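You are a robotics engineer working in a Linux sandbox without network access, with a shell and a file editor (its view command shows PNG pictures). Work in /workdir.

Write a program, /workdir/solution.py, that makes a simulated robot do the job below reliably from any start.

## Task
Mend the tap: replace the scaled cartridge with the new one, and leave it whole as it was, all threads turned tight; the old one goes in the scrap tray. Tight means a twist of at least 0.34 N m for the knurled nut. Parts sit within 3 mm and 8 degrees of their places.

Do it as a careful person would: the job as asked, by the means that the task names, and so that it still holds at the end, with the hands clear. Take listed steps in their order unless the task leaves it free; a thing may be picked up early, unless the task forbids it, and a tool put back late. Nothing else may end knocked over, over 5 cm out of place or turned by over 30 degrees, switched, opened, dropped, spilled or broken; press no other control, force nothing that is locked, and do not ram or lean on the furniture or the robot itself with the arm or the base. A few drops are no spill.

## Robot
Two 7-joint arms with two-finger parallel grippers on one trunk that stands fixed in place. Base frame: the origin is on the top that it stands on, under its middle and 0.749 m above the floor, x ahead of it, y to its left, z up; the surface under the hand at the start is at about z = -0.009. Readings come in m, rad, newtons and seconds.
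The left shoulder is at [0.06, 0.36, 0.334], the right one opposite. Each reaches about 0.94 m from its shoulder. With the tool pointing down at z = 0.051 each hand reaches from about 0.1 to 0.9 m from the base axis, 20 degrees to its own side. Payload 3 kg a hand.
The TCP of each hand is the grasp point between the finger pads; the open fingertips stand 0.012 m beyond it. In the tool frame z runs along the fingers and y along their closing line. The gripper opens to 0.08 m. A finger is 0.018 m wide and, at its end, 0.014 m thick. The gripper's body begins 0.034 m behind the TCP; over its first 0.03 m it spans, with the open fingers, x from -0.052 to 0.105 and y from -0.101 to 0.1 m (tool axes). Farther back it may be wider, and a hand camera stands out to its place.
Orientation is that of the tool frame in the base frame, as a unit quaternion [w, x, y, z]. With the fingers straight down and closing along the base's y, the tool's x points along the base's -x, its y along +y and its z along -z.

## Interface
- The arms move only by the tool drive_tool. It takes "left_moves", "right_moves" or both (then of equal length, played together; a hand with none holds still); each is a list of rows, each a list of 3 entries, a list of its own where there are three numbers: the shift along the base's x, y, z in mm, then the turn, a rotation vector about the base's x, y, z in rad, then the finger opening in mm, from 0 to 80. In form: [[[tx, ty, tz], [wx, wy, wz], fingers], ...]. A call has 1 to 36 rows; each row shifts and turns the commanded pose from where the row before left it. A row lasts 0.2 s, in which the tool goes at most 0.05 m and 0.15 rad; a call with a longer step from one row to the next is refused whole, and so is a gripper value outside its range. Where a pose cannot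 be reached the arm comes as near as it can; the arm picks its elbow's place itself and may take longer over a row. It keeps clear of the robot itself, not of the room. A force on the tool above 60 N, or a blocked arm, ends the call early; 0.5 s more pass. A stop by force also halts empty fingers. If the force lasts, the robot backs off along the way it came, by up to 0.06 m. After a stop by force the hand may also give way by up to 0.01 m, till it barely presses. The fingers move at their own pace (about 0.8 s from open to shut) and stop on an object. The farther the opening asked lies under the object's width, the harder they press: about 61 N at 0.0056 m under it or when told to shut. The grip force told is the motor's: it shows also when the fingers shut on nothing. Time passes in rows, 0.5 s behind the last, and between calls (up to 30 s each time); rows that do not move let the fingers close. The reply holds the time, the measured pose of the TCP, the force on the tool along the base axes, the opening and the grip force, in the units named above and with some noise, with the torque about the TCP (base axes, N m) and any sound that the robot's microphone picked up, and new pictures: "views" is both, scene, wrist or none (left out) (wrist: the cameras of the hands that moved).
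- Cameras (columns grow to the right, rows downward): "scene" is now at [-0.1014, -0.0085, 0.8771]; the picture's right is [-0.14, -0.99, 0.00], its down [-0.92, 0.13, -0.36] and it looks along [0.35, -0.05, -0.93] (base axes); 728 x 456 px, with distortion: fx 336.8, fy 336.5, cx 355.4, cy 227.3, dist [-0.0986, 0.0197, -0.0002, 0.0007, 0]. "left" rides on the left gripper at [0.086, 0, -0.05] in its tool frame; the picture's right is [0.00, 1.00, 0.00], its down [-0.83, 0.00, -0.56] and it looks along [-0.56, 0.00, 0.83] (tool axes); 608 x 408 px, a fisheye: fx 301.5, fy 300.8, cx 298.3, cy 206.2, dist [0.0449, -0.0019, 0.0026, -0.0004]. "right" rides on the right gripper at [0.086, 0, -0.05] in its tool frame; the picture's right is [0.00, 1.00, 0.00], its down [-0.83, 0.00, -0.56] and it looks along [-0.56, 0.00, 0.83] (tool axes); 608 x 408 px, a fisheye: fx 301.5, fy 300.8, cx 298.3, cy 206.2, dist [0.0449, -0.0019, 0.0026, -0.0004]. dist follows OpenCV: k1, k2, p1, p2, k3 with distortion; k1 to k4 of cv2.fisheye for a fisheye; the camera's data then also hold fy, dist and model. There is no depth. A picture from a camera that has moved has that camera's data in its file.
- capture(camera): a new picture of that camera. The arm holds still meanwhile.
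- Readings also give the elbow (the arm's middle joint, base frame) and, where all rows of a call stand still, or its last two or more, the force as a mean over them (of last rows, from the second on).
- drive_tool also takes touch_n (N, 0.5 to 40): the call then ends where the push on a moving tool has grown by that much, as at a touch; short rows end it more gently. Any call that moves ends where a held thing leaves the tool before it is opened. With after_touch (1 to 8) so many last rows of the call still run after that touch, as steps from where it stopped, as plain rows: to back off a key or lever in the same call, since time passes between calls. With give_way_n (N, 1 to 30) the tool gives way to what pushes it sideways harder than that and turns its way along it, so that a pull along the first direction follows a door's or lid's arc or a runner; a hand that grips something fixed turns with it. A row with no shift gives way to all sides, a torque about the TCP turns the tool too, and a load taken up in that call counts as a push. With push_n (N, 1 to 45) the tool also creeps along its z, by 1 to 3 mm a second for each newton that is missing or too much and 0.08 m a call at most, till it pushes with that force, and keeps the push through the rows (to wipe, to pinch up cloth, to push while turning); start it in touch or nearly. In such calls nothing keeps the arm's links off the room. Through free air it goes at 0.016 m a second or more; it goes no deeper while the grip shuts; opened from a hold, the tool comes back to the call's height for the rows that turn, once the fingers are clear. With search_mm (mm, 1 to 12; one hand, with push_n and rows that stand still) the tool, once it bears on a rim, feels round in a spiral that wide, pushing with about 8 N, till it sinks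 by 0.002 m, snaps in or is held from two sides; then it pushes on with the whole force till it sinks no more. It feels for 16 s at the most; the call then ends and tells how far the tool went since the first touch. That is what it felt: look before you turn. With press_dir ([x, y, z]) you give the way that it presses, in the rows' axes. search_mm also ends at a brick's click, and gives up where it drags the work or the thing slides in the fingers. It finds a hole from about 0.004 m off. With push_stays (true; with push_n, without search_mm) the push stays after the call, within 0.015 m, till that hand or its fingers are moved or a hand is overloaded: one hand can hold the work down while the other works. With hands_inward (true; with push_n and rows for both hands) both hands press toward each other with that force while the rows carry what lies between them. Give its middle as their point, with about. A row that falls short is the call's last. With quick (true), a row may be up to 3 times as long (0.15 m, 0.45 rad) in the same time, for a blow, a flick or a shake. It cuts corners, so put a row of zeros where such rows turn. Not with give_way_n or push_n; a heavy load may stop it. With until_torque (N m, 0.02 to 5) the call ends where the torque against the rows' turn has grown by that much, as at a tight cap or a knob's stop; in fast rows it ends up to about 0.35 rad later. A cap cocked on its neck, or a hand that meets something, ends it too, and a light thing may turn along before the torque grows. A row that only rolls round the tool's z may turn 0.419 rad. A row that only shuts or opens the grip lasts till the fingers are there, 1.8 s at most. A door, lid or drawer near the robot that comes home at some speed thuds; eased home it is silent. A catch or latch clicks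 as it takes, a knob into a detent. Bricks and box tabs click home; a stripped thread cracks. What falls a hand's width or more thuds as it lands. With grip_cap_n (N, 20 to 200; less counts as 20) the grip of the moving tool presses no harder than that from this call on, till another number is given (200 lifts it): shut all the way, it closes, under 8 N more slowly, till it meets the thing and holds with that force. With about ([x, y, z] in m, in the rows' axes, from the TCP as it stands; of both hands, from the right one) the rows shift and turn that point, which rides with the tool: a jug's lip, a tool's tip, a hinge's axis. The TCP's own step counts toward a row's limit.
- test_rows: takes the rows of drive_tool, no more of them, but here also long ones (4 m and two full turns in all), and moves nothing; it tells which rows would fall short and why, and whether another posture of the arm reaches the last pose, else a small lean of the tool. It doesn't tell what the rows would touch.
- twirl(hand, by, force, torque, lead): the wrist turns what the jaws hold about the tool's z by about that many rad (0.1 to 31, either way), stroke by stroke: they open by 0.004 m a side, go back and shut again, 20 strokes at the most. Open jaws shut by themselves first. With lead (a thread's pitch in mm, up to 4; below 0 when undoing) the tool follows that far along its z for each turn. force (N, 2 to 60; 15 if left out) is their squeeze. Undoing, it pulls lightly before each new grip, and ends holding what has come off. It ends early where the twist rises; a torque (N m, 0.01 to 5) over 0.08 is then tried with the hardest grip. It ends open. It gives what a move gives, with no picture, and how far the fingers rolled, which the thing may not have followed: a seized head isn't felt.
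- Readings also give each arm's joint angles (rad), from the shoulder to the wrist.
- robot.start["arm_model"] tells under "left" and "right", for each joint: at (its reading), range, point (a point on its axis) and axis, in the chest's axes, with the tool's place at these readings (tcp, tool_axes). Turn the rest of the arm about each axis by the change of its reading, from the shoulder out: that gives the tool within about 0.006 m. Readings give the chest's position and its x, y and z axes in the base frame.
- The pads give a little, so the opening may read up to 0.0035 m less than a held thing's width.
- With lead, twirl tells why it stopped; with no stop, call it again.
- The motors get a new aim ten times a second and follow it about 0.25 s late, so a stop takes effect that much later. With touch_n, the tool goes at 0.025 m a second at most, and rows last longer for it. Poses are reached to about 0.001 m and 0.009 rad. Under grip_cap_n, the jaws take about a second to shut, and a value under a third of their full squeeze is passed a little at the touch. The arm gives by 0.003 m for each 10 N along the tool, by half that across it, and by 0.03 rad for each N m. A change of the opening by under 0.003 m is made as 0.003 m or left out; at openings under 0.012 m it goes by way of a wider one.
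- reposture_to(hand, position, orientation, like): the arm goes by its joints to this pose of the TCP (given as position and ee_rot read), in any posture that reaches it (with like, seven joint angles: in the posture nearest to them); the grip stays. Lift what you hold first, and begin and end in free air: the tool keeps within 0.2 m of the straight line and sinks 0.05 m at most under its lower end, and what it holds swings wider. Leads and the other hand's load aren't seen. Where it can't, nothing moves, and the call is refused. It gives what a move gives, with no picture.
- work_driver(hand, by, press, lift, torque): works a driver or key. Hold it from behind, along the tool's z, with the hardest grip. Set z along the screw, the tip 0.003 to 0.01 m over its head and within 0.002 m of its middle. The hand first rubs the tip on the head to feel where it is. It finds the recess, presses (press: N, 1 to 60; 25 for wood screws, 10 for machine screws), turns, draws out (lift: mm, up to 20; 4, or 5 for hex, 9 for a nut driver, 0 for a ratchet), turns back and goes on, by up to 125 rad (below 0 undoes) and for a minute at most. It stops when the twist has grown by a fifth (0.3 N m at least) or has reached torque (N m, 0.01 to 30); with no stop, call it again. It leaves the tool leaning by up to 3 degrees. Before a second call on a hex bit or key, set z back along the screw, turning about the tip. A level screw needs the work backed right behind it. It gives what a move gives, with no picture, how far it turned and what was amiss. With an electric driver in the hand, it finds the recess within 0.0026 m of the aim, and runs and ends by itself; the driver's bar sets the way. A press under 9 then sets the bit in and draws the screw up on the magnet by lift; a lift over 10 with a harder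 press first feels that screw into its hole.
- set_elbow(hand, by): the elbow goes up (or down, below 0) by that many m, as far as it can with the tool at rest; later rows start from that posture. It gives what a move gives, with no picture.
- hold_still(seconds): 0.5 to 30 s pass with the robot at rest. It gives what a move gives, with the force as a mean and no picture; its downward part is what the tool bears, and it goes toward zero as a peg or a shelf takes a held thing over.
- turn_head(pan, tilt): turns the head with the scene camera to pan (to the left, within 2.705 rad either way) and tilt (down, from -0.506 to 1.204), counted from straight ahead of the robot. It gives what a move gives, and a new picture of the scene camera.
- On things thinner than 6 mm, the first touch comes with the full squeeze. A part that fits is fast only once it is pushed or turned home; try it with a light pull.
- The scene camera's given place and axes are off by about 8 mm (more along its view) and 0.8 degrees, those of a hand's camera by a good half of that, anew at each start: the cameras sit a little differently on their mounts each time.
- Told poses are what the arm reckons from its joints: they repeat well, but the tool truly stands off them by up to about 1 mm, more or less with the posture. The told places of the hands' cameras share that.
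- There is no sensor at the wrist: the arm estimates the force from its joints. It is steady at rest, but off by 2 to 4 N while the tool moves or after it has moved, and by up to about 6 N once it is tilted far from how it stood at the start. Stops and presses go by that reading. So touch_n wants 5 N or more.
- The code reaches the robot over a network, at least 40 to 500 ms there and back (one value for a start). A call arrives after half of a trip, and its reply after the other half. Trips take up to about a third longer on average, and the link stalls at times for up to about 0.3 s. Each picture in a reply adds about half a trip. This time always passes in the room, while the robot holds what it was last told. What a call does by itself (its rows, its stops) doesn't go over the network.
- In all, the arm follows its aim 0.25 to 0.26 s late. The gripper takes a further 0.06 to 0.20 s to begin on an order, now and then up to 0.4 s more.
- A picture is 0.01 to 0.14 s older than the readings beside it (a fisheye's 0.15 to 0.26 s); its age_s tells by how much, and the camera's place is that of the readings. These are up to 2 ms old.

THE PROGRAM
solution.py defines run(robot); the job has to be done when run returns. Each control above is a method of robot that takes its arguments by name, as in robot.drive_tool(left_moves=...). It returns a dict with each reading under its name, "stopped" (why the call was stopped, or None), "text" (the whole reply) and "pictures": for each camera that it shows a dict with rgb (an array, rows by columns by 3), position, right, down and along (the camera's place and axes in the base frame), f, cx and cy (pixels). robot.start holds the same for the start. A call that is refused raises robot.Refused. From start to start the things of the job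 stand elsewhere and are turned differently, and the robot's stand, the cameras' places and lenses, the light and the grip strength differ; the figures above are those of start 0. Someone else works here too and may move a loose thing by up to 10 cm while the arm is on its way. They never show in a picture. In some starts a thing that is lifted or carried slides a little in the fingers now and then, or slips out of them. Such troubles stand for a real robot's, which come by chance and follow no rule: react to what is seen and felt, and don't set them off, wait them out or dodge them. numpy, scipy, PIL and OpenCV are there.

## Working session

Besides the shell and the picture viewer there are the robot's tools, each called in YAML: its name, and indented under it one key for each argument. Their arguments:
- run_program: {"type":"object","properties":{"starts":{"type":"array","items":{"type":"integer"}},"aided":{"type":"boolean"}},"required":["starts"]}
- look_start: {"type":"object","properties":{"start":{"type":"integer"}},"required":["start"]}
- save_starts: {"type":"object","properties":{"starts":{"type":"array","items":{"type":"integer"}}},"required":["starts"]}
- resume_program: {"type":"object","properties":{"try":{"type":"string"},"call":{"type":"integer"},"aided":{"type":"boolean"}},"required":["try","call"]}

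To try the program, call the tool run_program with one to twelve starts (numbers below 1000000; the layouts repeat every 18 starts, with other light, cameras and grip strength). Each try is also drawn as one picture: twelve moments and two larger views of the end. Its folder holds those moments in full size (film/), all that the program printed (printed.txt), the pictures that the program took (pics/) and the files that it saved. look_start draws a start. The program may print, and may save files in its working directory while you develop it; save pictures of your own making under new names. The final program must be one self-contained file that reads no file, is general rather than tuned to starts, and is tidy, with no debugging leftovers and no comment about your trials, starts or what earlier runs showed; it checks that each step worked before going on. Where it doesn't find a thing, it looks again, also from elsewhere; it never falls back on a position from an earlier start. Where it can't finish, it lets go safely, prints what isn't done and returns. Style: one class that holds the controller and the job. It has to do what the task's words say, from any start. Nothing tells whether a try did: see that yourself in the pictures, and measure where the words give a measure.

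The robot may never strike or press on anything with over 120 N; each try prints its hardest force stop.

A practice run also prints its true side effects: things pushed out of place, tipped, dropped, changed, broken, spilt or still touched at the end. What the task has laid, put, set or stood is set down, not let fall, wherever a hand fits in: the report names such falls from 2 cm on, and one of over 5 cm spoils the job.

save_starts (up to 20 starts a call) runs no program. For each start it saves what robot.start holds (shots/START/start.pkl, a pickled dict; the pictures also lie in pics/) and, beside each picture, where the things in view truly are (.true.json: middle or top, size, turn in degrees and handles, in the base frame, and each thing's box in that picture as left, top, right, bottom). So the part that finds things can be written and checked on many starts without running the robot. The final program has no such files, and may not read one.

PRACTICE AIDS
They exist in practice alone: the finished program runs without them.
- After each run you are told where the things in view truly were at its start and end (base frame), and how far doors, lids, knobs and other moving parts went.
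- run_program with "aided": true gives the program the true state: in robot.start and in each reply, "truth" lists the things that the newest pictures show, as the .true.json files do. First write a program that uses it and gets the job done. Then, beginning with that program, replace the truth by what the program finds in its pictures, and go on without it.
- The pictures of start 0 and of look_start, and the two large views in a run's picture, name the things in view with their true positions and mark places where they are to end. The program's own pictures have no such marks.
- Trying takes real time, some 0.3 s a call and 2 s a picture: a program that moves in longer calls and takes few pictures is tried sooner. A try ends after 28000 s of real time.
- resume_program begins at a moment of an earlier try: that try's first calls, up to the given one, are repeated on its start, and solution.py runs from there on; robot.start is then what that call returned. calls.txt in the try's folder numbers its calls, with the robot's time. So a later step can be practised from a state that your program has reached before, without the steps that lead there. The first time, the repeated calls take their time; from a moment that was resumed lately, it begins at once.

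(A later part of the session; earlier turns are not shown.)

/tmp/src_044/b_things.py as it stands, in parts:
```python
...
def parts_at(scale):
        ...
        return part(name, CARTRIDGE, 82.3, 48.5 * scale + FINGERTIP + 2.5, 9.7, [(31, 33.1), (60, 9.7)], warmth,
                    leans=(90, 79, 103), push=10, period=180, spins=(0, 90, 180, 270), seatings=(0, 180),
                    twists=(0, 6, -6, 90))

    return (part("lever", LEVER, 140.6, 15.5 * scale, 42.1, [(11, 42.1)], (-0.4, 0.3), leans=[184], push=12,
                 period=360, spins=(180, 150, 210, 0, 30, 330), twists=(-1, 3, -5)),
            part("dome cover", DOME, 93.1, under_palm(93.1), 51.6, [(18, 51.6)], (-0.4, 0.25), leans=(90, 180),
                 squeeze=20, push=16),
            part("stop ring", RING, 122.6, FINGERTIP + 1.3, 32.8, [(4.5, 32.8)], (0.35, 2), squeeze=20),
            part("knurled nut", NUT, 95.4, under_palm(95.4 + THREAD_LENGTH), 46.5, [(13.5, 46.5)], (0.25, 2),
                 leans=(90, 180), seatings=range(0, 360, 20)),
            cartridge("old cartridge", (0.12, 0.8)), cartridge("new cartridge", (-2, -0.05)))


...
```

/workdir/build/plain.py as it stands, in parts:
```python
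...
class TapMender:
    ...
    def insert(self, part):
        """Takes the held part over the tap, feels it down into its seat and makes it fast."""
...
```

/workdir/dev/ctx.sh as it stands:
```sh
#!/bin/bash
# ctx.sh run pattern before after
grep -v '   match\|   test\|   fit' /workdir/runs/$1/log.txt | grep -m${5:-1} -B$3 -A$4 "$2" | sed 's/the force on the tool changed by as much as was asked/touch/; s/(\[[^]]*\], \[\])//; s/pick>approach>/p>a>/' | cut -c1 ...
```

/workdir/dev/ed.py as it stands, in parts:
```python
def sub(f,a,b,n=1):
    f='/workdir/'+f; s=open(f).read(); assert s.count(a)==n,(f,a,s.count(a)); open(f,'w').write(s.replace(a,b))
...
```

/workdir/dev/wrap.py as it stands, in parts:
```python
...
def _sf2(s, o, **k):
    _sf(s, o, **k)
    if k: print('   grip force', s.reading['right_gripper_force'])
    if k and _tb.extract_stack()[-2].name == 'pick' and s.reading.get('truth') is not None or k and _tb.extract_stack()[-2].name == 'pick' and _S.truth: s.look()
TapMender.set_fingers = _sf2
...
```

```bash
cd /workdir && dev/ctx.sh 044_start68 "Trouble\* 142" 16 16 | cut -c1-240
```

```text
 113.7 pick>set_fingers [270.3, 76.7, 143.0] h89.4 l0.2 F[-0.5, 1.4, 0.9] Tz-0.27 w57.7 ['heard: pop']
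   grip force 19.2
 114.9 pick>look [270.3, 76.7, 143.0] h89.4 l0.2 F[-0.5, 1.0, 1.4] Tz-0.25 w57.7 
 117.0 pick>take>rise>move [269.9, 76.0, 159.2] h89.4 l0.1 F[-0.8, 1.5, -1.1] Tz-0.02 w57.7 
 119.3 lift_clear>rise>move [269.9, 75.7, 234.0] h89.4 l0.2 F[0.5, 1.9, -1.6] Tz-0.19 w57.7 
 124.6 set_down>carry_over>travel [427.6, 33.1, 101.3] h80.6 l0.2 F[-0.2, 1.7, -0.3] Tz-0.03 w57.7 
 125.8 set_down>carry_over>look [427.6, 32.9, 101.5] h80.6 l0.0 F[-0.3, 1.8, -0.6] Tz-0.03 w57.7 
   GRIP dome cover moved [-0.  0.  0.] turned [-0.  0.  0.]
 128.0 set_down>travel [428.6, 32.1, 91.4] h79.7 l0.0 F[-1.5, 1.8, 0.9] Tz-0.14 w57.7 
 131.4 set_down>lower>move [427.3, 32.0, 55.3] h80.2 l0.2 F[-1.3, 1.2, -0.7] Tz-0.06 w57.7 
 135.0 set_down>lower>move [428.0, 32.8, 40.5] h80.2 l0.2 F[-1.6, 0.6, 0.1] Tz0.00 w57.7 ['stopped in row 13 : touch']
 136.5 set_down>leave>let_go>set_fingers [427.0, 31.7, 40.3] h80.2 l0.2 F[-1.6, 1.0, -0.2] Tz-0.03 w79.7 
 137.7 set_down>leave>look [427.0, 31.7, 40.4] h80.2 l0.2 F[-1.7, 0.9, -0.2] Tz-0.02 w79.7 
   SEE ground v[14] dome cover 0.45 [436.0, 26.7, 25.6] l0 ('TRUE', [0.438, 0.029, 0.024], 0)
 139.7 set_down>leave>rock_loose>set_fingers [427.0, 31.8, 40.3] h80.0 l0.0 F[-1.7, 0.4, -0.6] Tz-0.03 w64.8 
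 142.3 set_down>leave>rock_loose [428.2, 33.5, 15.0] h80.0 l3.5 F[-0.2, 1.4, -1.0] Tz-0.15 w64.8 ['stopped in row 9 : the force on the tool passed its limit at 60 N (the readings are from after the st
Trouble* 142 set_down>leave>rock_loose stopped in row 9 : the force on the tool passed its limit at 60 N (the readings are from after the stop)
 144.8 set_down>leave>let_go>set_fingers [428.4, 33.5, 15.2] h79.9 l3.4 F[-1.2, 1.4, -1.8] Tz0.02 w80.0 ['stopped in row 1 : the force on the tool passed its limit at 60 N (the readings are from after
Trouble* 145 _down>leave>let_go>set_fingers stopped in row 1 : the force on the tool passed its limit at 60 N (the readings are from after the stop)
 145.9 set_down>leave>look [428.5, 33.6, 15.4] h79.9 l3.4 F[-1.1, 0.9, 1.6] Tz-0.11 w80.0 
   SEE ground v[15] dome cover 0.38 [431.9, 31.8, 26.3] l0 ('TRUE', [0.432, 0.032, 0.024], 0)
 149.1 set_down>leave>rise>move [428.5, 33.0, 78.1] h79.9 l3.5 F[1.4, 2.3, -1.8] Tz-0.16 w80.0 
 150.3 set_down>leave>look [428.5, 33.0, 78.0] h79.9 l3.5 F[1.4, 2.2, -1.7] Tz-0.17 w80.0 
   SEE ground v[16] dome cover 0.51 [431.5, 30.8, 26.2] l0 ('TRUE', [0.433, 0.032, 0.024], 0)
Done: take the dome cover off
 154.6 measure_open_tap>views_of_tap>travel [269.9, 76.5, 210.8] h17.5 l0.2 F[-0.3, 0.2, -2.0] Tz-0.03 w80.0 
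 155.8 measure_open_tap>views_of_tap>look [270.4, 76.4, 210.5] h17.8 l0.2 F[-0.4, 0.0, -1.9] Tz-0.04 w80.0 
 162.1 measure_open_tap>views_of_tap>travel [270.1, 77.0, 210.7] h-164.8 l0.2 F[0.2, 0.8, 0.2] Tz-0.06 w80.0 
 163.2 measure_open_tap>views_of_tap>look [269.9, 77.3, 211.0] h-164.9 l0.1 F[0.3, 0.8, 0.3] Tz-0.06 w80.0 
   CAL mount [ 5.52  0.37 -9.05] [-0.36  0.26  0.23] site [ 269.98   75.92   -0.86 -100.43] scale 1.1058 support 0.72
Done: measure the open tap
 169.5 approach>go_above>travel [269.9, 75.6, 210.1] h99.4 l0.3 F[-0.5, 1.7, 0.5] Tz-0.16 w62.0 
 170.7 approach>look [269.9, 75.6, 210.1] h99.7 l0.3 F[-0.4, 1.9, 0.7] Tz-0.16 w62.0 
```

```bash
cd /workdir && cat dev/slips.py; python3 dev/slips.py '04[14]*' | cut -c1-200; python3 dev/slips.py '03[359]*' | cut -c1-200
```

```text
import glob,re,sys
for f in sorted(glob.glob('/workdir/runs/%s/log.txt'%sys.argv[1])):
    L=[l.rstrip() for l in open(f) if not l.startswith(('   match','   test','   fit'))]
    for i,l in enumerate(L):
        if 'slipped out' in l and l.startswith('Trouble:') and not any(x.startswith('DROP') for x in L[i-6:i]):
            k=max(j for j in range(i) if 'pick>set_fingers' in L[j] or 'pick>unscrew' in L[j] or j==0)
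            prev=[x for x in L[k:i] if re.match(r' *\d+\.\d ',x) and 'let_go' not in x]
            nxt=next((x for x in L[i:] if 'SEE' in x),'')
            print(f.split('/')[-2], l[13:-27], '|', prev[0][:60], '|', re.sub(r'F\[.*?\] Tz\S+|\(\[.*?\],','',prev[-1])[:170], '|', nxt[nxt.find('(\'TRUE'):])
041_start49 knurled nut |  278.4 pick>unscrew [251.7, 12.3, 128.4] h-151.9 l0.2 F[-0.2 |  294.2 set_down>lower>move [428.2, -304.1, 53.2] h39.7 l0.2  w29.6 ['stopped in row 9 : the held thing left the
041_start51 stop ring |  163.3 pick>set_fingers [246.7, 5.0, 140.3] h94.6 l0.3 F[-0. |  174.8 set_down>carry_over>look [427.3, -400.2, 69.0] h60.0 l0.2  w23.5 ['stopped in row 1 : the held thing left 
041_start51 stop ring |  186.2 pick>set_fingers [431.2, -396.7, 11.1] h69.8 l0.3 F[- |  191.7 set_down>carry_over>travel [431.1, -397.0, 129.6] h69.6 l0.2  w19.2  ['stopped in row 4 : the held thing l
044_start61 dome cover |   97.2 pick>set_fingers [254.9, 78.9, 123.1] h88.4 l0.2 F[0. |  100.0 pick>take>rise>move [254.8, 79.6, 140.1] h88.5 l0.4  w48.0 ['stopped in row 5 : the held thing left the t
044_start65 knurled nut |  306.5 pick>unscrew [229.6, 120.3, 128.6] h-144.0 l0.2 F[1.4 |  319.8 set_down>lower>move [427.6, -320.4, 64.2] h39.9 l0.3  w0.0 ['stopped in row 3 : the held thing left the 
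044_start67 knurled nut |  272.5 pick>unscrew [251.6, 12.3, 128.2] h-151.9 l0.2 F[0.8, |  280.2 set_down>carry_over>travel [387.5, -291.9, 147.1] h63.6 l0.3  w7.4  ['heard: thud', 'stopped in row 19 :
044_start69 dome cover |   97.9 pick>set_fingers [247.2, 5.6, 132.8] h94.5 l0.1 F[1.1 |  101.1 pick>take>rise>move [247.5, 5.5, 155.3] h94.3 l0.1  w44.0 ['stopped in row 5 : the held thing left the to
044_start71 dome cover |  103.5 pick>set_fingers [235.8, -32.9, 129.9] h91.6 l0.2 F[- |  112.3 set_down>carry_over>travel [172.1, 96.2, 95.3] h100.0 l0.1  w41.3  ['heard: thud', 'stopped in row 13 : t
044_start71 new cartridge |  477.2 pick>set_fingers [320.5, -131.0, 61.8] h111.9 l0.3 F[ |  483.3 insert>carry_over>travel [314.1, -122.8, 199.2] h116.7 l0.3  w0.0  ['heard: thud', 'stopped in row 7 :
035_start19 stop ring |  159.2 pick>set_fingers [268.6, 82.9, 126.1] h100.2 l0.1 F[0 |  162.6 pick>take>rise>move [269.0, 82.2, 141.5] h100.3 l0.0  w25.5 ['stopped in row 5 : the held thing left the t
035_start19 stop ring |  176.4 pick>set_fingers [268.0, 83.3, 126.5] h140.7 l0.3 F[- |  180.5 lift_clear>rise>move [267.6, 83.6, 159.4] h140.7 l0.2  w19.4 ['stopped in row 2 : the held thing left the 
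035_start23 new cartridge |  345.0 pick>set_fingers [242.1, 225.4, 63.8] h21.6 l20.0 F[- |  350.9 set_down>carry_over>travel [241.3, 225.2, 194.7] h21.5 l20.2  w0.0  ['stopped in row 5 : the held thin
035_start32 knurled nut |  366.0 pick>set_fingers [396.4, 224.9, 33.3] h120.2 l0.2 F[- |  371.9 insert>carry_over>travel [396.7, 224.6, 199.4] h120.3 l0.1  w0.0  ['heard: thud', 'stopped in row 6 : th
039_start39 lever |   63.3 pick>set_fingers [268.1, 115.6, 157.5] h75.2 l0.0 F[1 |   67.0 lift_clear>rise>move [268.2, 114.8, 195.9] h75.2 l0.0  w29.0 ['stopped in row 2 : the held thing left the tool
039_start39 dome cover |  120.7 pick>set_fingers [268.2, 115.1, 129.5] h95.3 l0.4 F[- |  131.6 set_down>carry_over>travel [380.6, -175.5, 94.7] h60.1 l0.1  w33.3  ['heard: thud', 'stopped in row 24 : 
039_start39 knurled nut |  382.4 pick>unscrew [267.9, 114.8, 131.3] h-148.1 l0.1 F[1.1 |  384.2 pick>take>rise>move [267.8, 114.9, 147.3] h-148.2 l0.1  w14.9 ['stopped in row 5 : the held thing left t
039_start46 lever |   62.4 pick>set_fingers [263.1, 70.5, 157.9] h100.3 l0.2 F[- |   66.1 lift_clear>rise>move [262.5, 70.8, 195.9] h100.3 l0.2  w2.7 ['stopped in row 2 : the held thing left the tool'
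039_start46 dome cover |  118.4 pick>set_fingers [262.6, 70.9, 128.1] h90.0 l0.5 F[-0 |  121.6 pick>take>rise>move [262.7, 70.7, 145.2] h90.0 l0.5  w48.4 ['stopped in row 5 : the held thing left the t
```

```bash
cd /workdir && dev/ctx.sh 044_start60 "needs another grip" 40 14 | cut -c1-200
```

```text
 361.4 lift_clear>rise>move [243.5, 47.7, 184.0] h95.3 l0.2 F[1.6, 0.9, 1.4] Tz-0.05 w9.6 
 366.1 set_down>carry_over>travel [354.9, -156.0, 125.9] h60.3 l0.2 F[1.1, -0.2, 0.8] Tz0.06 w9.6 
 367.1 set_down>carry_over>look [354.8, -155.9, 126.2] h60.3 l0.2 F[1.1, -0.2, 1.0] Tz0.06 w9.6 
   GRIP old cartridge moved [ 0.  0. -0.] turned [0. 0. 0.]
 369.8 set_down>travel [354.9, -156.2, 116.1] h59.7 l0.3 F[0.3, 0.3, 1.1] Tz0.03 w9.6 
 373.0 set_down>lower>move [354.7, -156.1, 80.7] h59.7 l0.3 F[0.8, 1.4, 2.0] Tz0.02 w9.6 
 376.1 set_down>lower>move [355.5, -156.2, 66.7] h59.7 l0.3 F[0.3, 0.5, 3.0] Tz-0.07 w9.6 ['stopped in row 11 : touch']
 377.4 set_down>leave>let_go>set_fingers [355.4, -156.2, 66.6] h59.7 l0.3 F[0.2, 0.5, 2.6] Tz-0.07 w33.6 
 378.4 set_down>leave>look [355.4, -156.2, 66.6] h59.7 l0.3 F[0.1, 0.5, 2.7] Tz-0.06 w33.6 
   SEE ground v[31] old cartridge 0.53 [355.1, -157.5, 41.6] l0 ('TRUE', [0.356, -0.157, 0.041], 0)
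 381.1 set_down>leave>rise>move [354.5, -156.4, 128.6] h60.2 l0.3 F[0.6, 1.7, 2.5] Tz-0.06 w33.6 
 382.2 set_down>leave>look [354.6, -156.4, 128.5] h60.2 l0.3 F[0.5, 1.7, 2.4] Tz-0.06 w33.6 
   SEE ground v[32] old cartridge 0.53 [355.1, -157.2, 41.8] l0 ('TRUE', [0.356, -0.157, 0.041], 0)
 383.9 set_down>look [354.6, -156.4, 128.5] h60.2 l0.3 F[0.5, 1.6, 2.3] Tz-0.05 w33.6 
Done: put the old cartridge in the scrap tray
 409.6 approach>go_above>travel [100.5, 221.3, 127.4] h91.9 l20.1 F[-1.1, 0.2, 2.1] Tz-0.01 w33.6 
 410.7 approach>look [101.3, 220.4, 127.1] h91.9 l20.1 F[-0.6, 0.1, 0.8] Tz-0.06 w33.6 
   SEE ground v[34] new cartridge 0.63 [105.2, 220.1, 37.7] l0 ('TRUE', [0.105, 0.221, 0.037], 0)
 445.9 approach>go_above>travel [105.5, 220.4, 126.3] h77.1 l20.2 F[-0.9, 0.0, 2.3] Tz-0.12 w33.6 
 446.9 approach>look [105.1, 220.3, 125.9] h77.5 l20.1 F[-1.6, 0.0, 2.0] Tz-0.14 w33.6 
   SEE ground v[34, 35] new cartridge 0.65 [105.1, 219.8, 37.8] l0 ('TRUE', [0.105, 0.221, 0.037], 0)
 481.5 pick>move [105.2, 219.7, 118.3] h77.9 l19.8 F[-0.7, 0.0, 1.5] Tz-0.08 w33.6 
 485.9 pick>lower>move [105.1, 219.9, 64.8] h77.8 l20.2 F[-1.2, -0.8, 0.7] Tz-0.14 w33.6 
 487.4 pick>set_fingers [105.1, 219.8, 64.9] h77.8 l20.2 F[-1.3, -0.8, 0.7] Tz-0.15 w9.6 
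   grip force 48.8
 488.4 pick>look [105.1, 219.8, 64.9] h77.8 l20.2 F[-1.2, -0.7, 0.8] Tz-0.14 w9.6 
 490.4 pick>take>rise>move [104.7, 219.8, 80.8] h77.8 l20.2 F[-1.7, 0.4, 0.1] Tz-0.20 w9.6 
 491.7 lift_clear>rise>move [105.1, 219.6, 93.9] h77.8 l20.2 F[-1.7, 0.8, 0.3] Tz-0.08 w9.6 
 500.2 set_down>carry_over>travel [523.6, -447.1, 124.3] h20.0 l20.4 F[1.8, 1.5, 1.9] Tz-0.01 w9.6 
 501.3 set_down>carry_over>look [523.4, -447.0, 124.4] h20.0 l20.3 F[1.8, 1.5, 1.9] Tz-0.01 w9.6 
   GRIP new cartridge moved [0. 0. 0.] turned [-0.  0.  0.]
 503.6 set_down>travel [524.4, -448.4, 115.1] h19.9 l20.1 F[0.1, 0.8, 1.6] Tz-0.07 w9.6 
 507.1 set_down>lower>move [524.8, -447.7, 78.2] h20.0 l19.9 F[-0.1, 1.0, 0.8] Tz-0.10 w9.6 
 510.4 set_down>lower>move [525.1, -447.9, 64.7] h20.0 l20.1 F[0.7, 0.4, 1.2] Tz-0.10 w9.6 ['stopped in row 12 : touch']
 511.6 set_down>leave>let_go>set_fingers [524.1, -447.8, 64.7] h20.0 l20.1 F[0.0, 0.1, 2.1] Tz-0.07 w33.6 
 512.6 set_down>leave>look [524.1, -447.8, 64.7] h20.0 l20.1 F[-0.1, 0.1, 2.1] Tz-0.07 w33.6 
   SEE ground v[38] new cartridge 0.59 [524.7, -448.0, 37.2] l0 ('TRUE', [0.525, -0.448, 0.037], 0)
 515.4 set_down>leave>rise>move [523.5, -448.2, 126.4] h20.0 l20.1 F[-1.8, 0.8, 1.3] Tz-0.16 w33.6 
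 516.5 set_down>leave>look [523.7, -447.9, 126.2] h20.0 l20.1 F[-1.9, 1.0, 1.3] Tz-0.16 w33.6 
   SEE ground v[39] new cartridge 0.64 [524.6, -447.9, 37.5] l0 ('TRUE', [0.525, -0.448, 0.037], 0)
Trouble: the new cartridge needs another grip
 522.9 straighten_arm>travel [242.7, 46.8, 379.3] h110.8 l0.2 F[0.3, 0.5, 2.1] Tz-0.06 w33.6 
 525.1 straighten_arm>align_arm [242.6, 46.7, 379.0] h110.7 l0.2 F[-0.1, 1.2, 1.1] Tz-0.04 w33.6 
 530.9 approach>go_above>travel [525.6, -448.6, 124.2] h109.6 l0.1 F[-0.2, -0.2, 0.6] Tz0.07 w33.6 
 531.9 approach>look [525.6, -448.3, 124.4] h109.6 l0.1 F[-0.1, -0.2, 0.5] Tz0.07 w33.6 
   SEE ground v[40] new cartridge 0.60 [525.2, -448.2, 37.7] l0 ('TRUE', [0.525, -0.448, 0.037], 0)
   SEE ground v[40] dome cover 0.29 [436.4, -391.2, 21.8] l180 ('TRUE', [0.428, -0.384, 0.021], 0)
   SEE ground v[40] knurled nut -0.00 [449.3, -385.3, 22.2] l90 ('TRUE', [0.412, -0.497, 0.012], 0)
   SEE ground v[40] dome cover 0.21 [420.4, -489.2, 24.7] l90 ('TRUE', [0.428, -0.384, 0.021], 0)
   SEE ground v[40] knurled nut 0.76 [412.4, -495.9, 12.4] l0 ('TRUE', [0.412, -0.497, 0.012], 0)
 539.4 pick>move [525.1, -448.6, 115.3] h110.1 l0.1 F[0.2, 0.7, 0.8] Tz-0.01 w33.6 
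 543.9 pick>lower>move [524.7, -448.2, 61.3] h110.1 l0.3 F[0.1, 0.3, 0.8] Tz-0.04 w33.6 
 545.3 pick>set_fingers [524.7, -448.2, 61.2] h110.1 l0.3 F[0.0, 0.3, 0.9] Tz-0.04 w9.6 
   grip force 49.4
 546.4 pick>look [524.7, -448.2, 61.2] h110.1 l0.3 F[0.1, 0.3, 0.9] Tz-0.04 w9.6 
```

```bash
cd /workdir && ls runs | grep -E '^0(38|40|42|43)' | tr '\n' ' '; for s in runs/038_start* runs/040_start* runs/042_start*; do echo "== $s"; grep -E '^(DROP|Trouble:|Not done)' $s/log.txt 2>/dev/null | cut -c1-90 | uniq -c | head -30; done 2>/dev/null | head -170
```

```text
038_start0 038_start1 038_start10 038_start11 038_start2 038_start3 038_start4 038_start5 038_start6 038_start7 038_start8 038_start9 040_start43 042_start51 043_start48 == runs/038_start0
      1 DROP ('lever', 0) 12 of 20
      1 Trouble: the lever slipped out of the fingers
      1 Trouble: the old cartridge slipped out of the fingers
      1 Trouble: things stand otherwise than thought where the old cartridge was to go
      1 DROP ('new cartridge', 1) 19 of 23
      2 Trouble: the new cartridge slipped out of the fingers
     10 Trouble: the fingers missed the new cartridge
      1 Not done: put the new cartridge in
      1 Not done: screw the knurled nut tight
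      1 Not done: put the stop ring on
      1 Not done: press the dome cover on
      1 Not done: put the lever on
== runs/038_start1
      1 DROP ('lever', 0) 15 of 17
      1 Trouble: the lever slipped out of the fingers
      1 Trouble: the lever is not where it was let go
      1 Trouble: the lever is not where it seemed to be
      1 Trouble: the hand could not get at the lever
      1 Trouble: the lever is not where it was let go
      1 Not done: gave up lever
== runs/038_start10
      1 DROP ('old cartridge', 0) 4 of 16
      1 Trouble: the old cartridge slipped out of the fingers
      1 Trouble: the hand could not get at the old cartridge
      1 Trouble: the old cartridge needs another grip
      1 DROP ('dome cover', 1) 2 of 12
      1 Trouble: the dome cover slipped out of the fingers
      1 DROP ('lever', 1) 14 of 16
      1 Trouble: the lever slipped out of the fingers
== runs/038_start11
      1 Trouble: something is in the way under the lever
      1 DROP ('old cartridge', 0) 18 of 21
      1 Trouble: the old cartridge slipped out of the fingers
      1 Trouble: the new cartridge slipped out of the fingers
      1 DROP ('dome cover', 1) 6 of 14
      1 Trouble: the dome cover slipped out of the fingers
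      1 DROP ('lever', 1) 5 of 18
      1 Trouble: the lever slipped out of the fingers
      1 Trouble: the lever is not where it was let go
     10 Trouble: the hand could not get at the lever
      1 Not done: put the lever on
== runs/038_start2
      1 DROP ('dome cover', 0) 6 of 19
      1 Trouble: the dome cover slipped out of the fingers
      1 DROP ('stop ring', 0) 11 of 16
      1 Trouble: the stop ring slipped out of the fingers
      1 DROP ('old cartridge', 0) 0 of 14
      1 Trouble: the old cartridge slipped out of the fingers
      1 DROP ('dome cover', 1) 8 of 30
      1 Trouble: the dome cover slipped out of the fingers
      1 DROP ('lever', 1) 7 of 16
      1 Trouble: the lever slipped out of the fingers
== runs/038_start3
      1 Trouble: the knurled nut slipped out of the fingers
      1 DROP ('knurled nut', 0) 32 of 38
      1 Trouble: the knurled nut slipped out of the fingers
      1 DROP ('new cartridge', 1) 14 of 27
      1 Trouble: the new cartridge slipped out of the fingers
      1 Trouble: the new cartridge needs another grip
      1 Trouble: the fingers missed the knurled nut
      1 Trouble: row 2 steps farther than a row can; nothing moved
      1 DROP ('dome cover', 1) 9 of 22
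      1 Trouble: the dome cover slipped out of the fingers
      3 Trouble: the fingers missed the dome cover
      1 Trouble: the dome cover needs another grip
      1 DROP ('lever', 1) 4 of 15
      1 Trouble: the lever slipped out of the fingers
     11 Trouble: the hand could not get at the lever
      1 Not done: put the lever on
== runs/038_start4
      1 DROP ('lever', 0) 3 of 17
      1 Trouble: the lever slipped out of the fingers
      1 DROP ('dome cover', 0) 10 of 14
      1 Trouble: the dome cover slipped out of the fingers
      1 DROP ('knurled nut', 0) 9 of 28
      1 Trouble: the knurled nut slipped out of the fingers
      1 DROP ('knurled nut', 1) 4 of 13
      1 Trouble: the knurled nut slipped out of the fingers
      1 Trouble: the knurled nut does not stand on the table
      1 Trouble: the knurled nut needs another grip
      1 Trouble: the knurled nut does not stand on the table
      1 Trouble: the knurled nut needs another grip
      1 DROP ('dome cover', 1) 13 of 15
      1 Trouble: the dome cover slipped out of the fingers
      2 Trouble: the dome cover is not to be seen
      1 Not done: gave up dome cover
== runs/038_start5
      1 DROP ('lever', 0) 7 of 22
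      1 Trouble: the lever slipped out of the fingers
      2 Trouble: the hand could not get at the lever
      2 Trouble: the lever is not where it was let go
      1 Trouble: the fingers missed the lever
      1 Trouble: the hand met something on its way down to the lever
      1 Trouble: the hand could not get at the lever
      1 Trouble: the fingers missed the lever
      3 Trouble: the hand was stopped on its way up
      1 Not done: take the lever off
      1 Not done: take the dome cover off
      1 Not done: measure the open tap
      1 Not done: take the stop ring off
      1 Not done: take the knurled nut off
      1 Not done: put the old cartridge in the scrap tray
      1 Not done: put the new cartridge in
      1 Not done: screw the knurled nut tight
      1 Not done: put the stop ring on
      1 Not done: press the dome cover on
      1 Not done: put the lever on
== runs/038_start6
      1 DROP ('lever', 0) 6 of 16
      1 Trouble: the lever slipped out of the fingers
      1 Trouble: the new cartridge needs another grip
      1 DROP ('new cartridge', 1) 5 of 20
      1 Trouble: the new cartridge slipped out of the fingers
      1 DROP ('knurled nut', 1) 1 of 14
      1 Trouble: the knurled nut slipped out of the fingers
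      1 Trouble: the fingers missed the stop ring
      1 DROP ('dome cover', 1) 14 of 18
      1 Trouble: the dome cover slipped out of the fingers
      1 Trouble: the hand could not get at the dome cover
      1 Trouble: the dome cover needs another grip
== runs/038_start7
      1 DROP ('dome cover', 0) 10 of 12
      1 Trouble: the dome cover slipped out of the fingers
      1 Trouble: the dome cover does not stand on the table
      1 DROP ('old cartridge', 0) 3 of 14
      1 Trouble: the old cartridge slipped out of the fingers
      1 Trouble: the old cartridge does not stand on the table
      1 Trouble: the old cartridge clings to the fingers
      1 Trouble: the old cartridge does not stand on the table
      1 Trouble: the old cartridge needs another grip
      1 DROP ('new cartridge', 1) 7 of 15
      1 Trouble: the new cartridge slipped out of the fingers
      1 Trouble: the new cartridge does not stand on the table
      1 Trouble: the new cartridge needs another grip
      1 DROP ('lever', 1) 3 of 14
      1 Trouble: the lever slipped out of the fingers
      1 Trouble: the hand could not get at the lever
      2 Trouble: the lever is not where it was let go
== runs/038_start8
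      1 DROP ('knurled nut', 0) 11 of 35
      1 Trouble: the knurled nut slipped out of the fingers
      1 Trouble: the knurled nut does not stand on the table
      1 Trouble: the old cartridge needs another grip
      1 Trouble: the old cartridge has turned too far in the fingers
      1 Trouble: the hand can't bring the old cartridge to the tray in this grip
      2 Trouble: the old cartridge needs another grip
      1 Trouble: the hand can't bring the old cartridge to the tray in this grip
      1 Trouble: the old cartridge needs another grip
      2 Trouble: the hand can't bring the old cartridge to the tray in this grip
      1 Trouble: the old cartridge needs another grip
      2 Trouble: the old cartridge has turned too far in the fingers
      1 Not done: put the old cartridge in the scrap tray
      1 Not done: put the new cartridge in
      1 Not done: screw the knurled nut tight
      1 Not done: put the stop ring on
      1 Not done: press the dome cover on
      1 Not done: put the lever on
== runs/038_start9
      1 DROP ('dome cover', 0) 3 of 23
      1 Trouble: the dome cover slipped out of the fingers
      2 Trouble: the hand could not get at the dome cover
      1 Trouble: the dome cover is not where it was let go
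      1 DROP ('old cartridge', 0) 15 of 29
      1 Trouble: the old cartridge slipped out of the fingers
      1 Trouble: the hand could not get at the old cartridge
      3 Trouble: the old cartridge does not stand on the table
      1 Trouble: the old cartridge needs another grip
      1 Trouble: the old cartridge has turned too far in the fingers
      1 Trouble: the new cartridge slipped out of the fingers
```

```bash
cd /workdir && dev/ctx.sh 038_start7 "DROP ('lever', 1)" 0 150 | grep -v 'SEE.* -\?0\.[012]' | cut -c1-170 | head -110
```

```text
DROP ('lever', 1) 3 of 14
1463.7 insert>carry_over>travel [347.9, -110.9, 158.8] h79.4 l0.3 F[-1.6, -1.4, -0.9] Tz-0.10 w58.5 ([0.476, -0.164, 0.253, 2.786, 0.089, 0.515, -0.738], ['heard: thud'])
Trouble* 1464 insert>carry_over>travel heard: thud
1465.2 insert>carry_over>travel [348.1, -110.9, 158.6] h79.4 l0.3 F[-1.6, -1.4, -0.9] Tz-0.11 w0.0 
1466.8 insert>carry_over>travel>let_go>set_fingers [348.0, -110.9, 158.5] h79.4 l0.3 F[-1.6, -1.3, -0.9] Tz-0.10 w68.0 
Trouble: the lever slipped out of the fingers
1469.5 approach>go_above>travel [348.9, -111.3, 67.7] h80.0 l0.1 F[-0.7, -1.9, 0.4] Tz0.03 w68.0 
1470.5 approach>look [348.9, -111.3, 67.6] h80.0 l0.2 F[-0.6, -1.8, 0.2] Tz-0.02 w68.0 
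1478.4 approach>lookouts>travel [431.8, -155.9, 253.2] h127.3 l20.2 F[-1.6, -0.7, 0.1] Tz0.01 w79.9 
1479.3 approach>lookouts>look [431.6, -155.7, 252.7] h127.2 l20.2 F[-1.6, -0.7, 0.2] Tz0.01 w79.9 
1490.5 pull_free>travel [422.7, -143.1, 71.5] h30.1 l0.1 F[-0.2, -1.8, 0.2] Tz0.09 w0.0 
1496.0 pull_free>lower>move [423.2, -143.2, 32.4] h30.3 l0.1 F[-1.2, -1.3, -0.1] Tz-0.15 w0.0 ['stopped in row 24 : touch']
1500.8 pull_free>move [376.1, -79.7, 32.1] h30.1 l0.2 F[0.4, -3.2, 6.9] Tz-0.11 w0.0 
1502.5 pull_free>rise>move [374.9, -79.6, 68.7] h30.1 l0.0 F[-0.7, -1.8, -1.3] Tz0.05 w0.0 
Trouble: the hand could not get at the lever
1505.7 approach>go_above>travel [374.0, -80.6, 70.6] h43.0 l11.6 F[-1.7, 1.0, -0.9] Tz-0.01 w67.7 
1506.7 approach>look [374.2, -80.6, 70.5] h42.9 l11.5 F[-1.7, 1.0, -0.9] Tz0.00 w67.7 
1509.7 pick>move [376.0, -81.2, 62.9] h43.9 l11.7 F[-0.9, 0.0, -0.4] Tz-0.02 w67.7 
1514.3 pick>lower>move [376.4, -81.0, 10.1] h43.9 l11.7 F[-1.2, -0.5, 0.3] Tz-0.07 w67.7 
1516.2 pick>set_fingers [376.2, -80.5, 10.4] h43.9 l11.3 F[0.1, -0.4, 2.8] Tz-0.17 w44.2 
   grip force 34.8
1517.2 pick>look [376.2, -80.5, 10.4] h43.9 l11.3 F[0.0, -0.2, 2.8] Tz-0.19 w44.2 
1518.9 pick>take>rise>move [376.1, -80.7, 25.2] h43.9 l11.3 F[-1.0, 0.0, -1.7] Tz-0.01 w44.2 
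1520.1 lift_clear>rise>move [376.0, -80.9, 40.6] h43.9 l11.3 F[-1.6, -0.4, -2.8] Tz-0.07 w44.2 
1528.5 set_down>carry_over>travel [348.2, -112.6, 82.7] h-99.7 l60.3 F[0.2, 0.7, -3.5] Tz-0.18 w44.2 
1529.5 set_down>carry_over>look [347.2, -111.9, 82.2] h-99.7 l60.3 F[0.1, 0.3, -3.5] Tz-0.18 w44.2 
   GRIP lever moved [-0. -0.  0.] turned [-0.  0.  0.]
1531.4 set_down>travel [348.1, -112.0, 72.8] h-100.2 l60.2 F[0.0, 0.3, -2.9] Tz-0.15 w44.2 
1534.8 set_down>lower>move [348.2, -112.3, 36.6] h-100.2 l60.0 F[0.2, 1.0, -3.4] Tz-0.16 w44.2 
1539.4 set_down>lower>move [348.9, -112.3, 13.8] h-99.7 l60.0 F[0.6, 0.1, -2.3] Tz-0.15 w44.2 ['stopped in row 18 : touch']
1540.8 set_down>leave>let_go>set_fingers [348.8, -112.3, 13.8] h-99.7 l60.0 F[0.3, 0.2, -2.2] Tz-0.14 w68.0 
1541.8 set_down>leave>look [348.8, -112.3, 13.7] h-99.7 l60.0 F[0.4, 0.3, -2.2] Tz-0.14 w68.0 
1545.0 set_down>leave>rise>move [347.6, -112.4, 75.3] h-99.7 l59.9 F[1.5, 0.8, -2.9] Tz-0.11 w68.0 
1546.0 set_down>leave>look [347.8, -112.3, 75.2] h-99.7 l60.0 F[1.4, 0.8, -2.8] Tz-0.12 w68.0 
Trouble: the lever is not where it was let go
1550.0 approach>go_above>travel [351.0, -103.4, 72.3] h-98.1 l43.4 F[0.0, 1.1, -2.2] Tz-0.30 w68.0 
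1551.0 approach>look [350.9, -103.7, 72.2] h-97.9 l43.4 F[0.1, 1.1, -1.9] Tz-0.20 w68.0 
1561.7 approach>go_above>travel [357.7, -66.2, 71.5] h-23.2 l31.3 F[-0.2, -3.4, -2.3] Tz-0.21 w68.0 
1562.7 approach>look [357.5, -66.2, 71.6] h-23.1 l31.2 F[-0.2, -3.4, -2.5] Tz-0.22 w68.0 
1567.5 pick>move [356.9, -67.5, 63.7] h-23.7 l31.3 F[-0.1, -2.6, -2.6] Tz-0.23 w68.0 
1571.9 pick>lower>move [356.8, -66.8, 9.7] h-23.6 l31.7 F[-0.6, -3.7, -1.7] Tz-0.16 w68.0 
1573.8 pick>set_fingers [356.8, -66.8, 9.8] h-23.6 l31.7 F[-0.9, -3.9, -1.5] Tz-0.18 w44.5 
   grip force 34.8
1575.0 pick>look [356.8, -66.8, 9.8] h-23.6 l31.7 F[-0.7, -4.1, -1.7] Tz-0.27 w44.5 
1576.7 pick>take>rise>move [357.3, -66.7, 25.3] h-23.6 l31.7 F[0.4, -4.2, -4.8] Tz-0.34 w44.5 
1577.9 lift_clear>rise>move [356.8, -66.4, 39.7] h-23.6 l31.7 F[0.3, -2.9, -4.7] Tz-0.36 w44.5 
1586.5 set_down>carry_over>travel [348.3, -112.6, 140.1] h59.8 l60.1 F[-0.6, 2.4, -3.2] Tz-0.29 w44.5 
1587.5 set_down>carry_over>look [348.4, -112.7, 140.0] h59.6 l60.0 F[-0.5, 2.4, -3.1] Tz-0.28 w44.5 
   GRIP lever moved [ 0. -0.  0.] turned [-0.  0.  0.]
1589.4 set_down>travel [348.2, -112.0, 130.3] h60.1 l60.0 F[0.3, 2.0, -2.4] Tz-0.22 w44.5 
1592.5 set_down>lower>move [348.1, -111.8, 94.6] h60.3 l60.3 F[0.0, 2.5, -1.9] Tz-0.33 w44.5 
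1597.0 set_down>lower>move [348.3, -112.0, 83.3] h60.3 l60.3 F[-0.6, 3.1, -2.4] Tz-0.33 w44.5 
1599.8 set_down>lower>move [348.3, -112.0, 83.3] h60.3 l60.3 F[-0.6, 3.1, -2.4] Tz-0.33 w44.5 
1601.2 set_down>leave>let_go>set_fingers [348.3, -112.0, 83.3] h60.3 l60.3 F[-0.7, 3.6, -1.2] Tz-0.41 w68.3 
1602.2 set_down>leave>look [348.3, -112.0, 83.3] h60.3 l60.3 F[-0.7, 3.6, -1.2] Tz-0.40 w68.3 
1605.7 set_down>leave>rise>move [348.0, -112.4, 144.9] h60.3 l60.3 F[0.3, 2.7, -2.5] Tz-0.21 w68.3 
1606.7 set_down>leave>look [348.0, -112.4, 144.9] h60.3 l60.3 F[0.4, 2.8, -2.4] Tz-0.22 w68.3 
Trouble: the lever is not where it was let go
1613.7 straighten_arm>travel [253.8, 77.8, 370.0] h111.0 l0.5 F[0.2, -0.9, -1.4] Tz-0.20 w68.3 
1618.4 straighten_arm>align_arm [253.8, 78.3, 370.1] h110.8 l0.6 F[0.2, -0.9, -0.8] Tz0.02 w68.3 
1624.7 approach>go_above>travel [351.4, -105.8, 70.7] h30.4 l31.6 F[-1.0, -4.4, -2.2] Tz-0.14 w68.3 
1625.7 approach>look [351.4, -105.8, 71.0] h30.4 l31.5 F[-1.0, -4.4, -2.2] Tz-0.13 w68.3 
1637.0 approach>go_above>travel [332.9, -154.7, 67.3] h-139.3 l0.2 F[-0.6, -1.6, 0.3] Tz0.09 w68.3 
1638.0 approach>look [333.0, -154.6, 67.6] h-139.3 l0.2 F[-0.6, -1.7, 0.3] Tz0.09 w68.3 
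1641.6 pick>move [332.5, -155.6, 59.6] h-139.9 l0.2 F[0.1, -1.7, -0.1] Tz0.09 w68.3 
1646.2 pick>lower>move [332.0, -155.7, 6.0] h-139.9 l0.2 F[-0.2, -0.7, -0.7] Tz0.00 w68.3 
1648.1 pick>set_fingers [332.0, -155.7, 6.0] h-139.9 l0.2 F[-0.3, -0.8, -0.6] Tz0.01 w43.9 
   grip force 34.8
1649.1 pick>look [332.0, -155.7, 6.0] h-139.9 l0.2 F[-0.3, -0.8, -0.7] Tz0.01 w43.9 
1651.0 pick>take>rise>move [332.2, -156.3, 21.7] h-139.9 l0.2 F[-0.3, -0.5, -2.4] Tz-0.13 w43.9 
1652.2 lift_clear>rise>move [332.4, -155.7, 36.4] h-139.9 l0.2 F[-0.5, -1.2, -2.5] Tz-0.05 w43.9 
1658.9 insert>carry_over>travel [254.6, 78.1, 191.6] h58.3 l0.1 F[0.0, -2.4, -1.6] Tz-0.11 w43.9 
1659.9 insert>carry_over>look [254.6, 78.0, 191.1] h57.9 l0.1 F[-0.4, -2.3, -1.4] Tz0.04 w43.9 
   GRIP lever moved [ 0.  0. -0.] turned [-0. -0. -0.]
1661.3 insert>move [254.9, 78.5, 184.9] h57.4 l0.1 F[-1.8, -1.6, -1.6] Tz-0.18 w43.9 
1665.7 insert>lower>move [255.2, 78.7, 152.2] h56.9 l0.3 F[-1.3, -2.2, 2.0] Tz0.06 w43.9 
1670.9 insert [255.1, 78.9, 152.2] h55.9 l0.3 F[-0.5, -2.3, 0.7] Tz0.01 w43.9 ['the right tool went since the first touch: [-0.0002, 0.0002, 0.0]', 'stopped in row 3 : it
1672.3 insert>leave>let_go>set_fingers [255.0, 78.9, 152.1] h55.9 l0.3 F[-0.7, -1.7, -0.1] Tz0.01 w68.0 
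1673.3 insert>leave>look [255.1, 78.8, 152.1] h55.9 l0.3 F[-0.6, -1.7, -0.2] Tz0.00 w68.0 
1681.7 insert>leave>rise>move [254.5, 79.1, 214.0] h55.9 l0.3 F[-0.7, -1.8, -0.9] Tz-0.05 w68.0 
1682.8 insert>leave>look [254.7, 79.1, 213.8] h55.9 l0.3 F[-0.7, -1.7, -0.8] Tz-0.05 w68.0 
Done: put the lever on
1691.2 withdraw>travel [255.0, 78.5, 330.1] h111.5 l0.4 F[-0.7, -1.3, -0.5] Tz-0.11 w68.0 
Done: take the hand clear
cpu 364 s, pictures 129
```

```bash
cd /workdir && python3 - <<'E'
import sys; sys.path.insert(0,'dev')
from ed import *
sub('src/b_things.py','FINGERTIP + 1.3, 32.8','FINGERTIP + 2, 32.8',1)
s=open('dev/wrap.py').read()
l=[x for x in s.split('\n') if "name == 'pick' and s.reading" in x]
assert len(l)==1
open('dev/wrap.py','w').write(s.replace(l[0]+'\n',''))
E
./mk
```

```text
1574 build/plain.py
```

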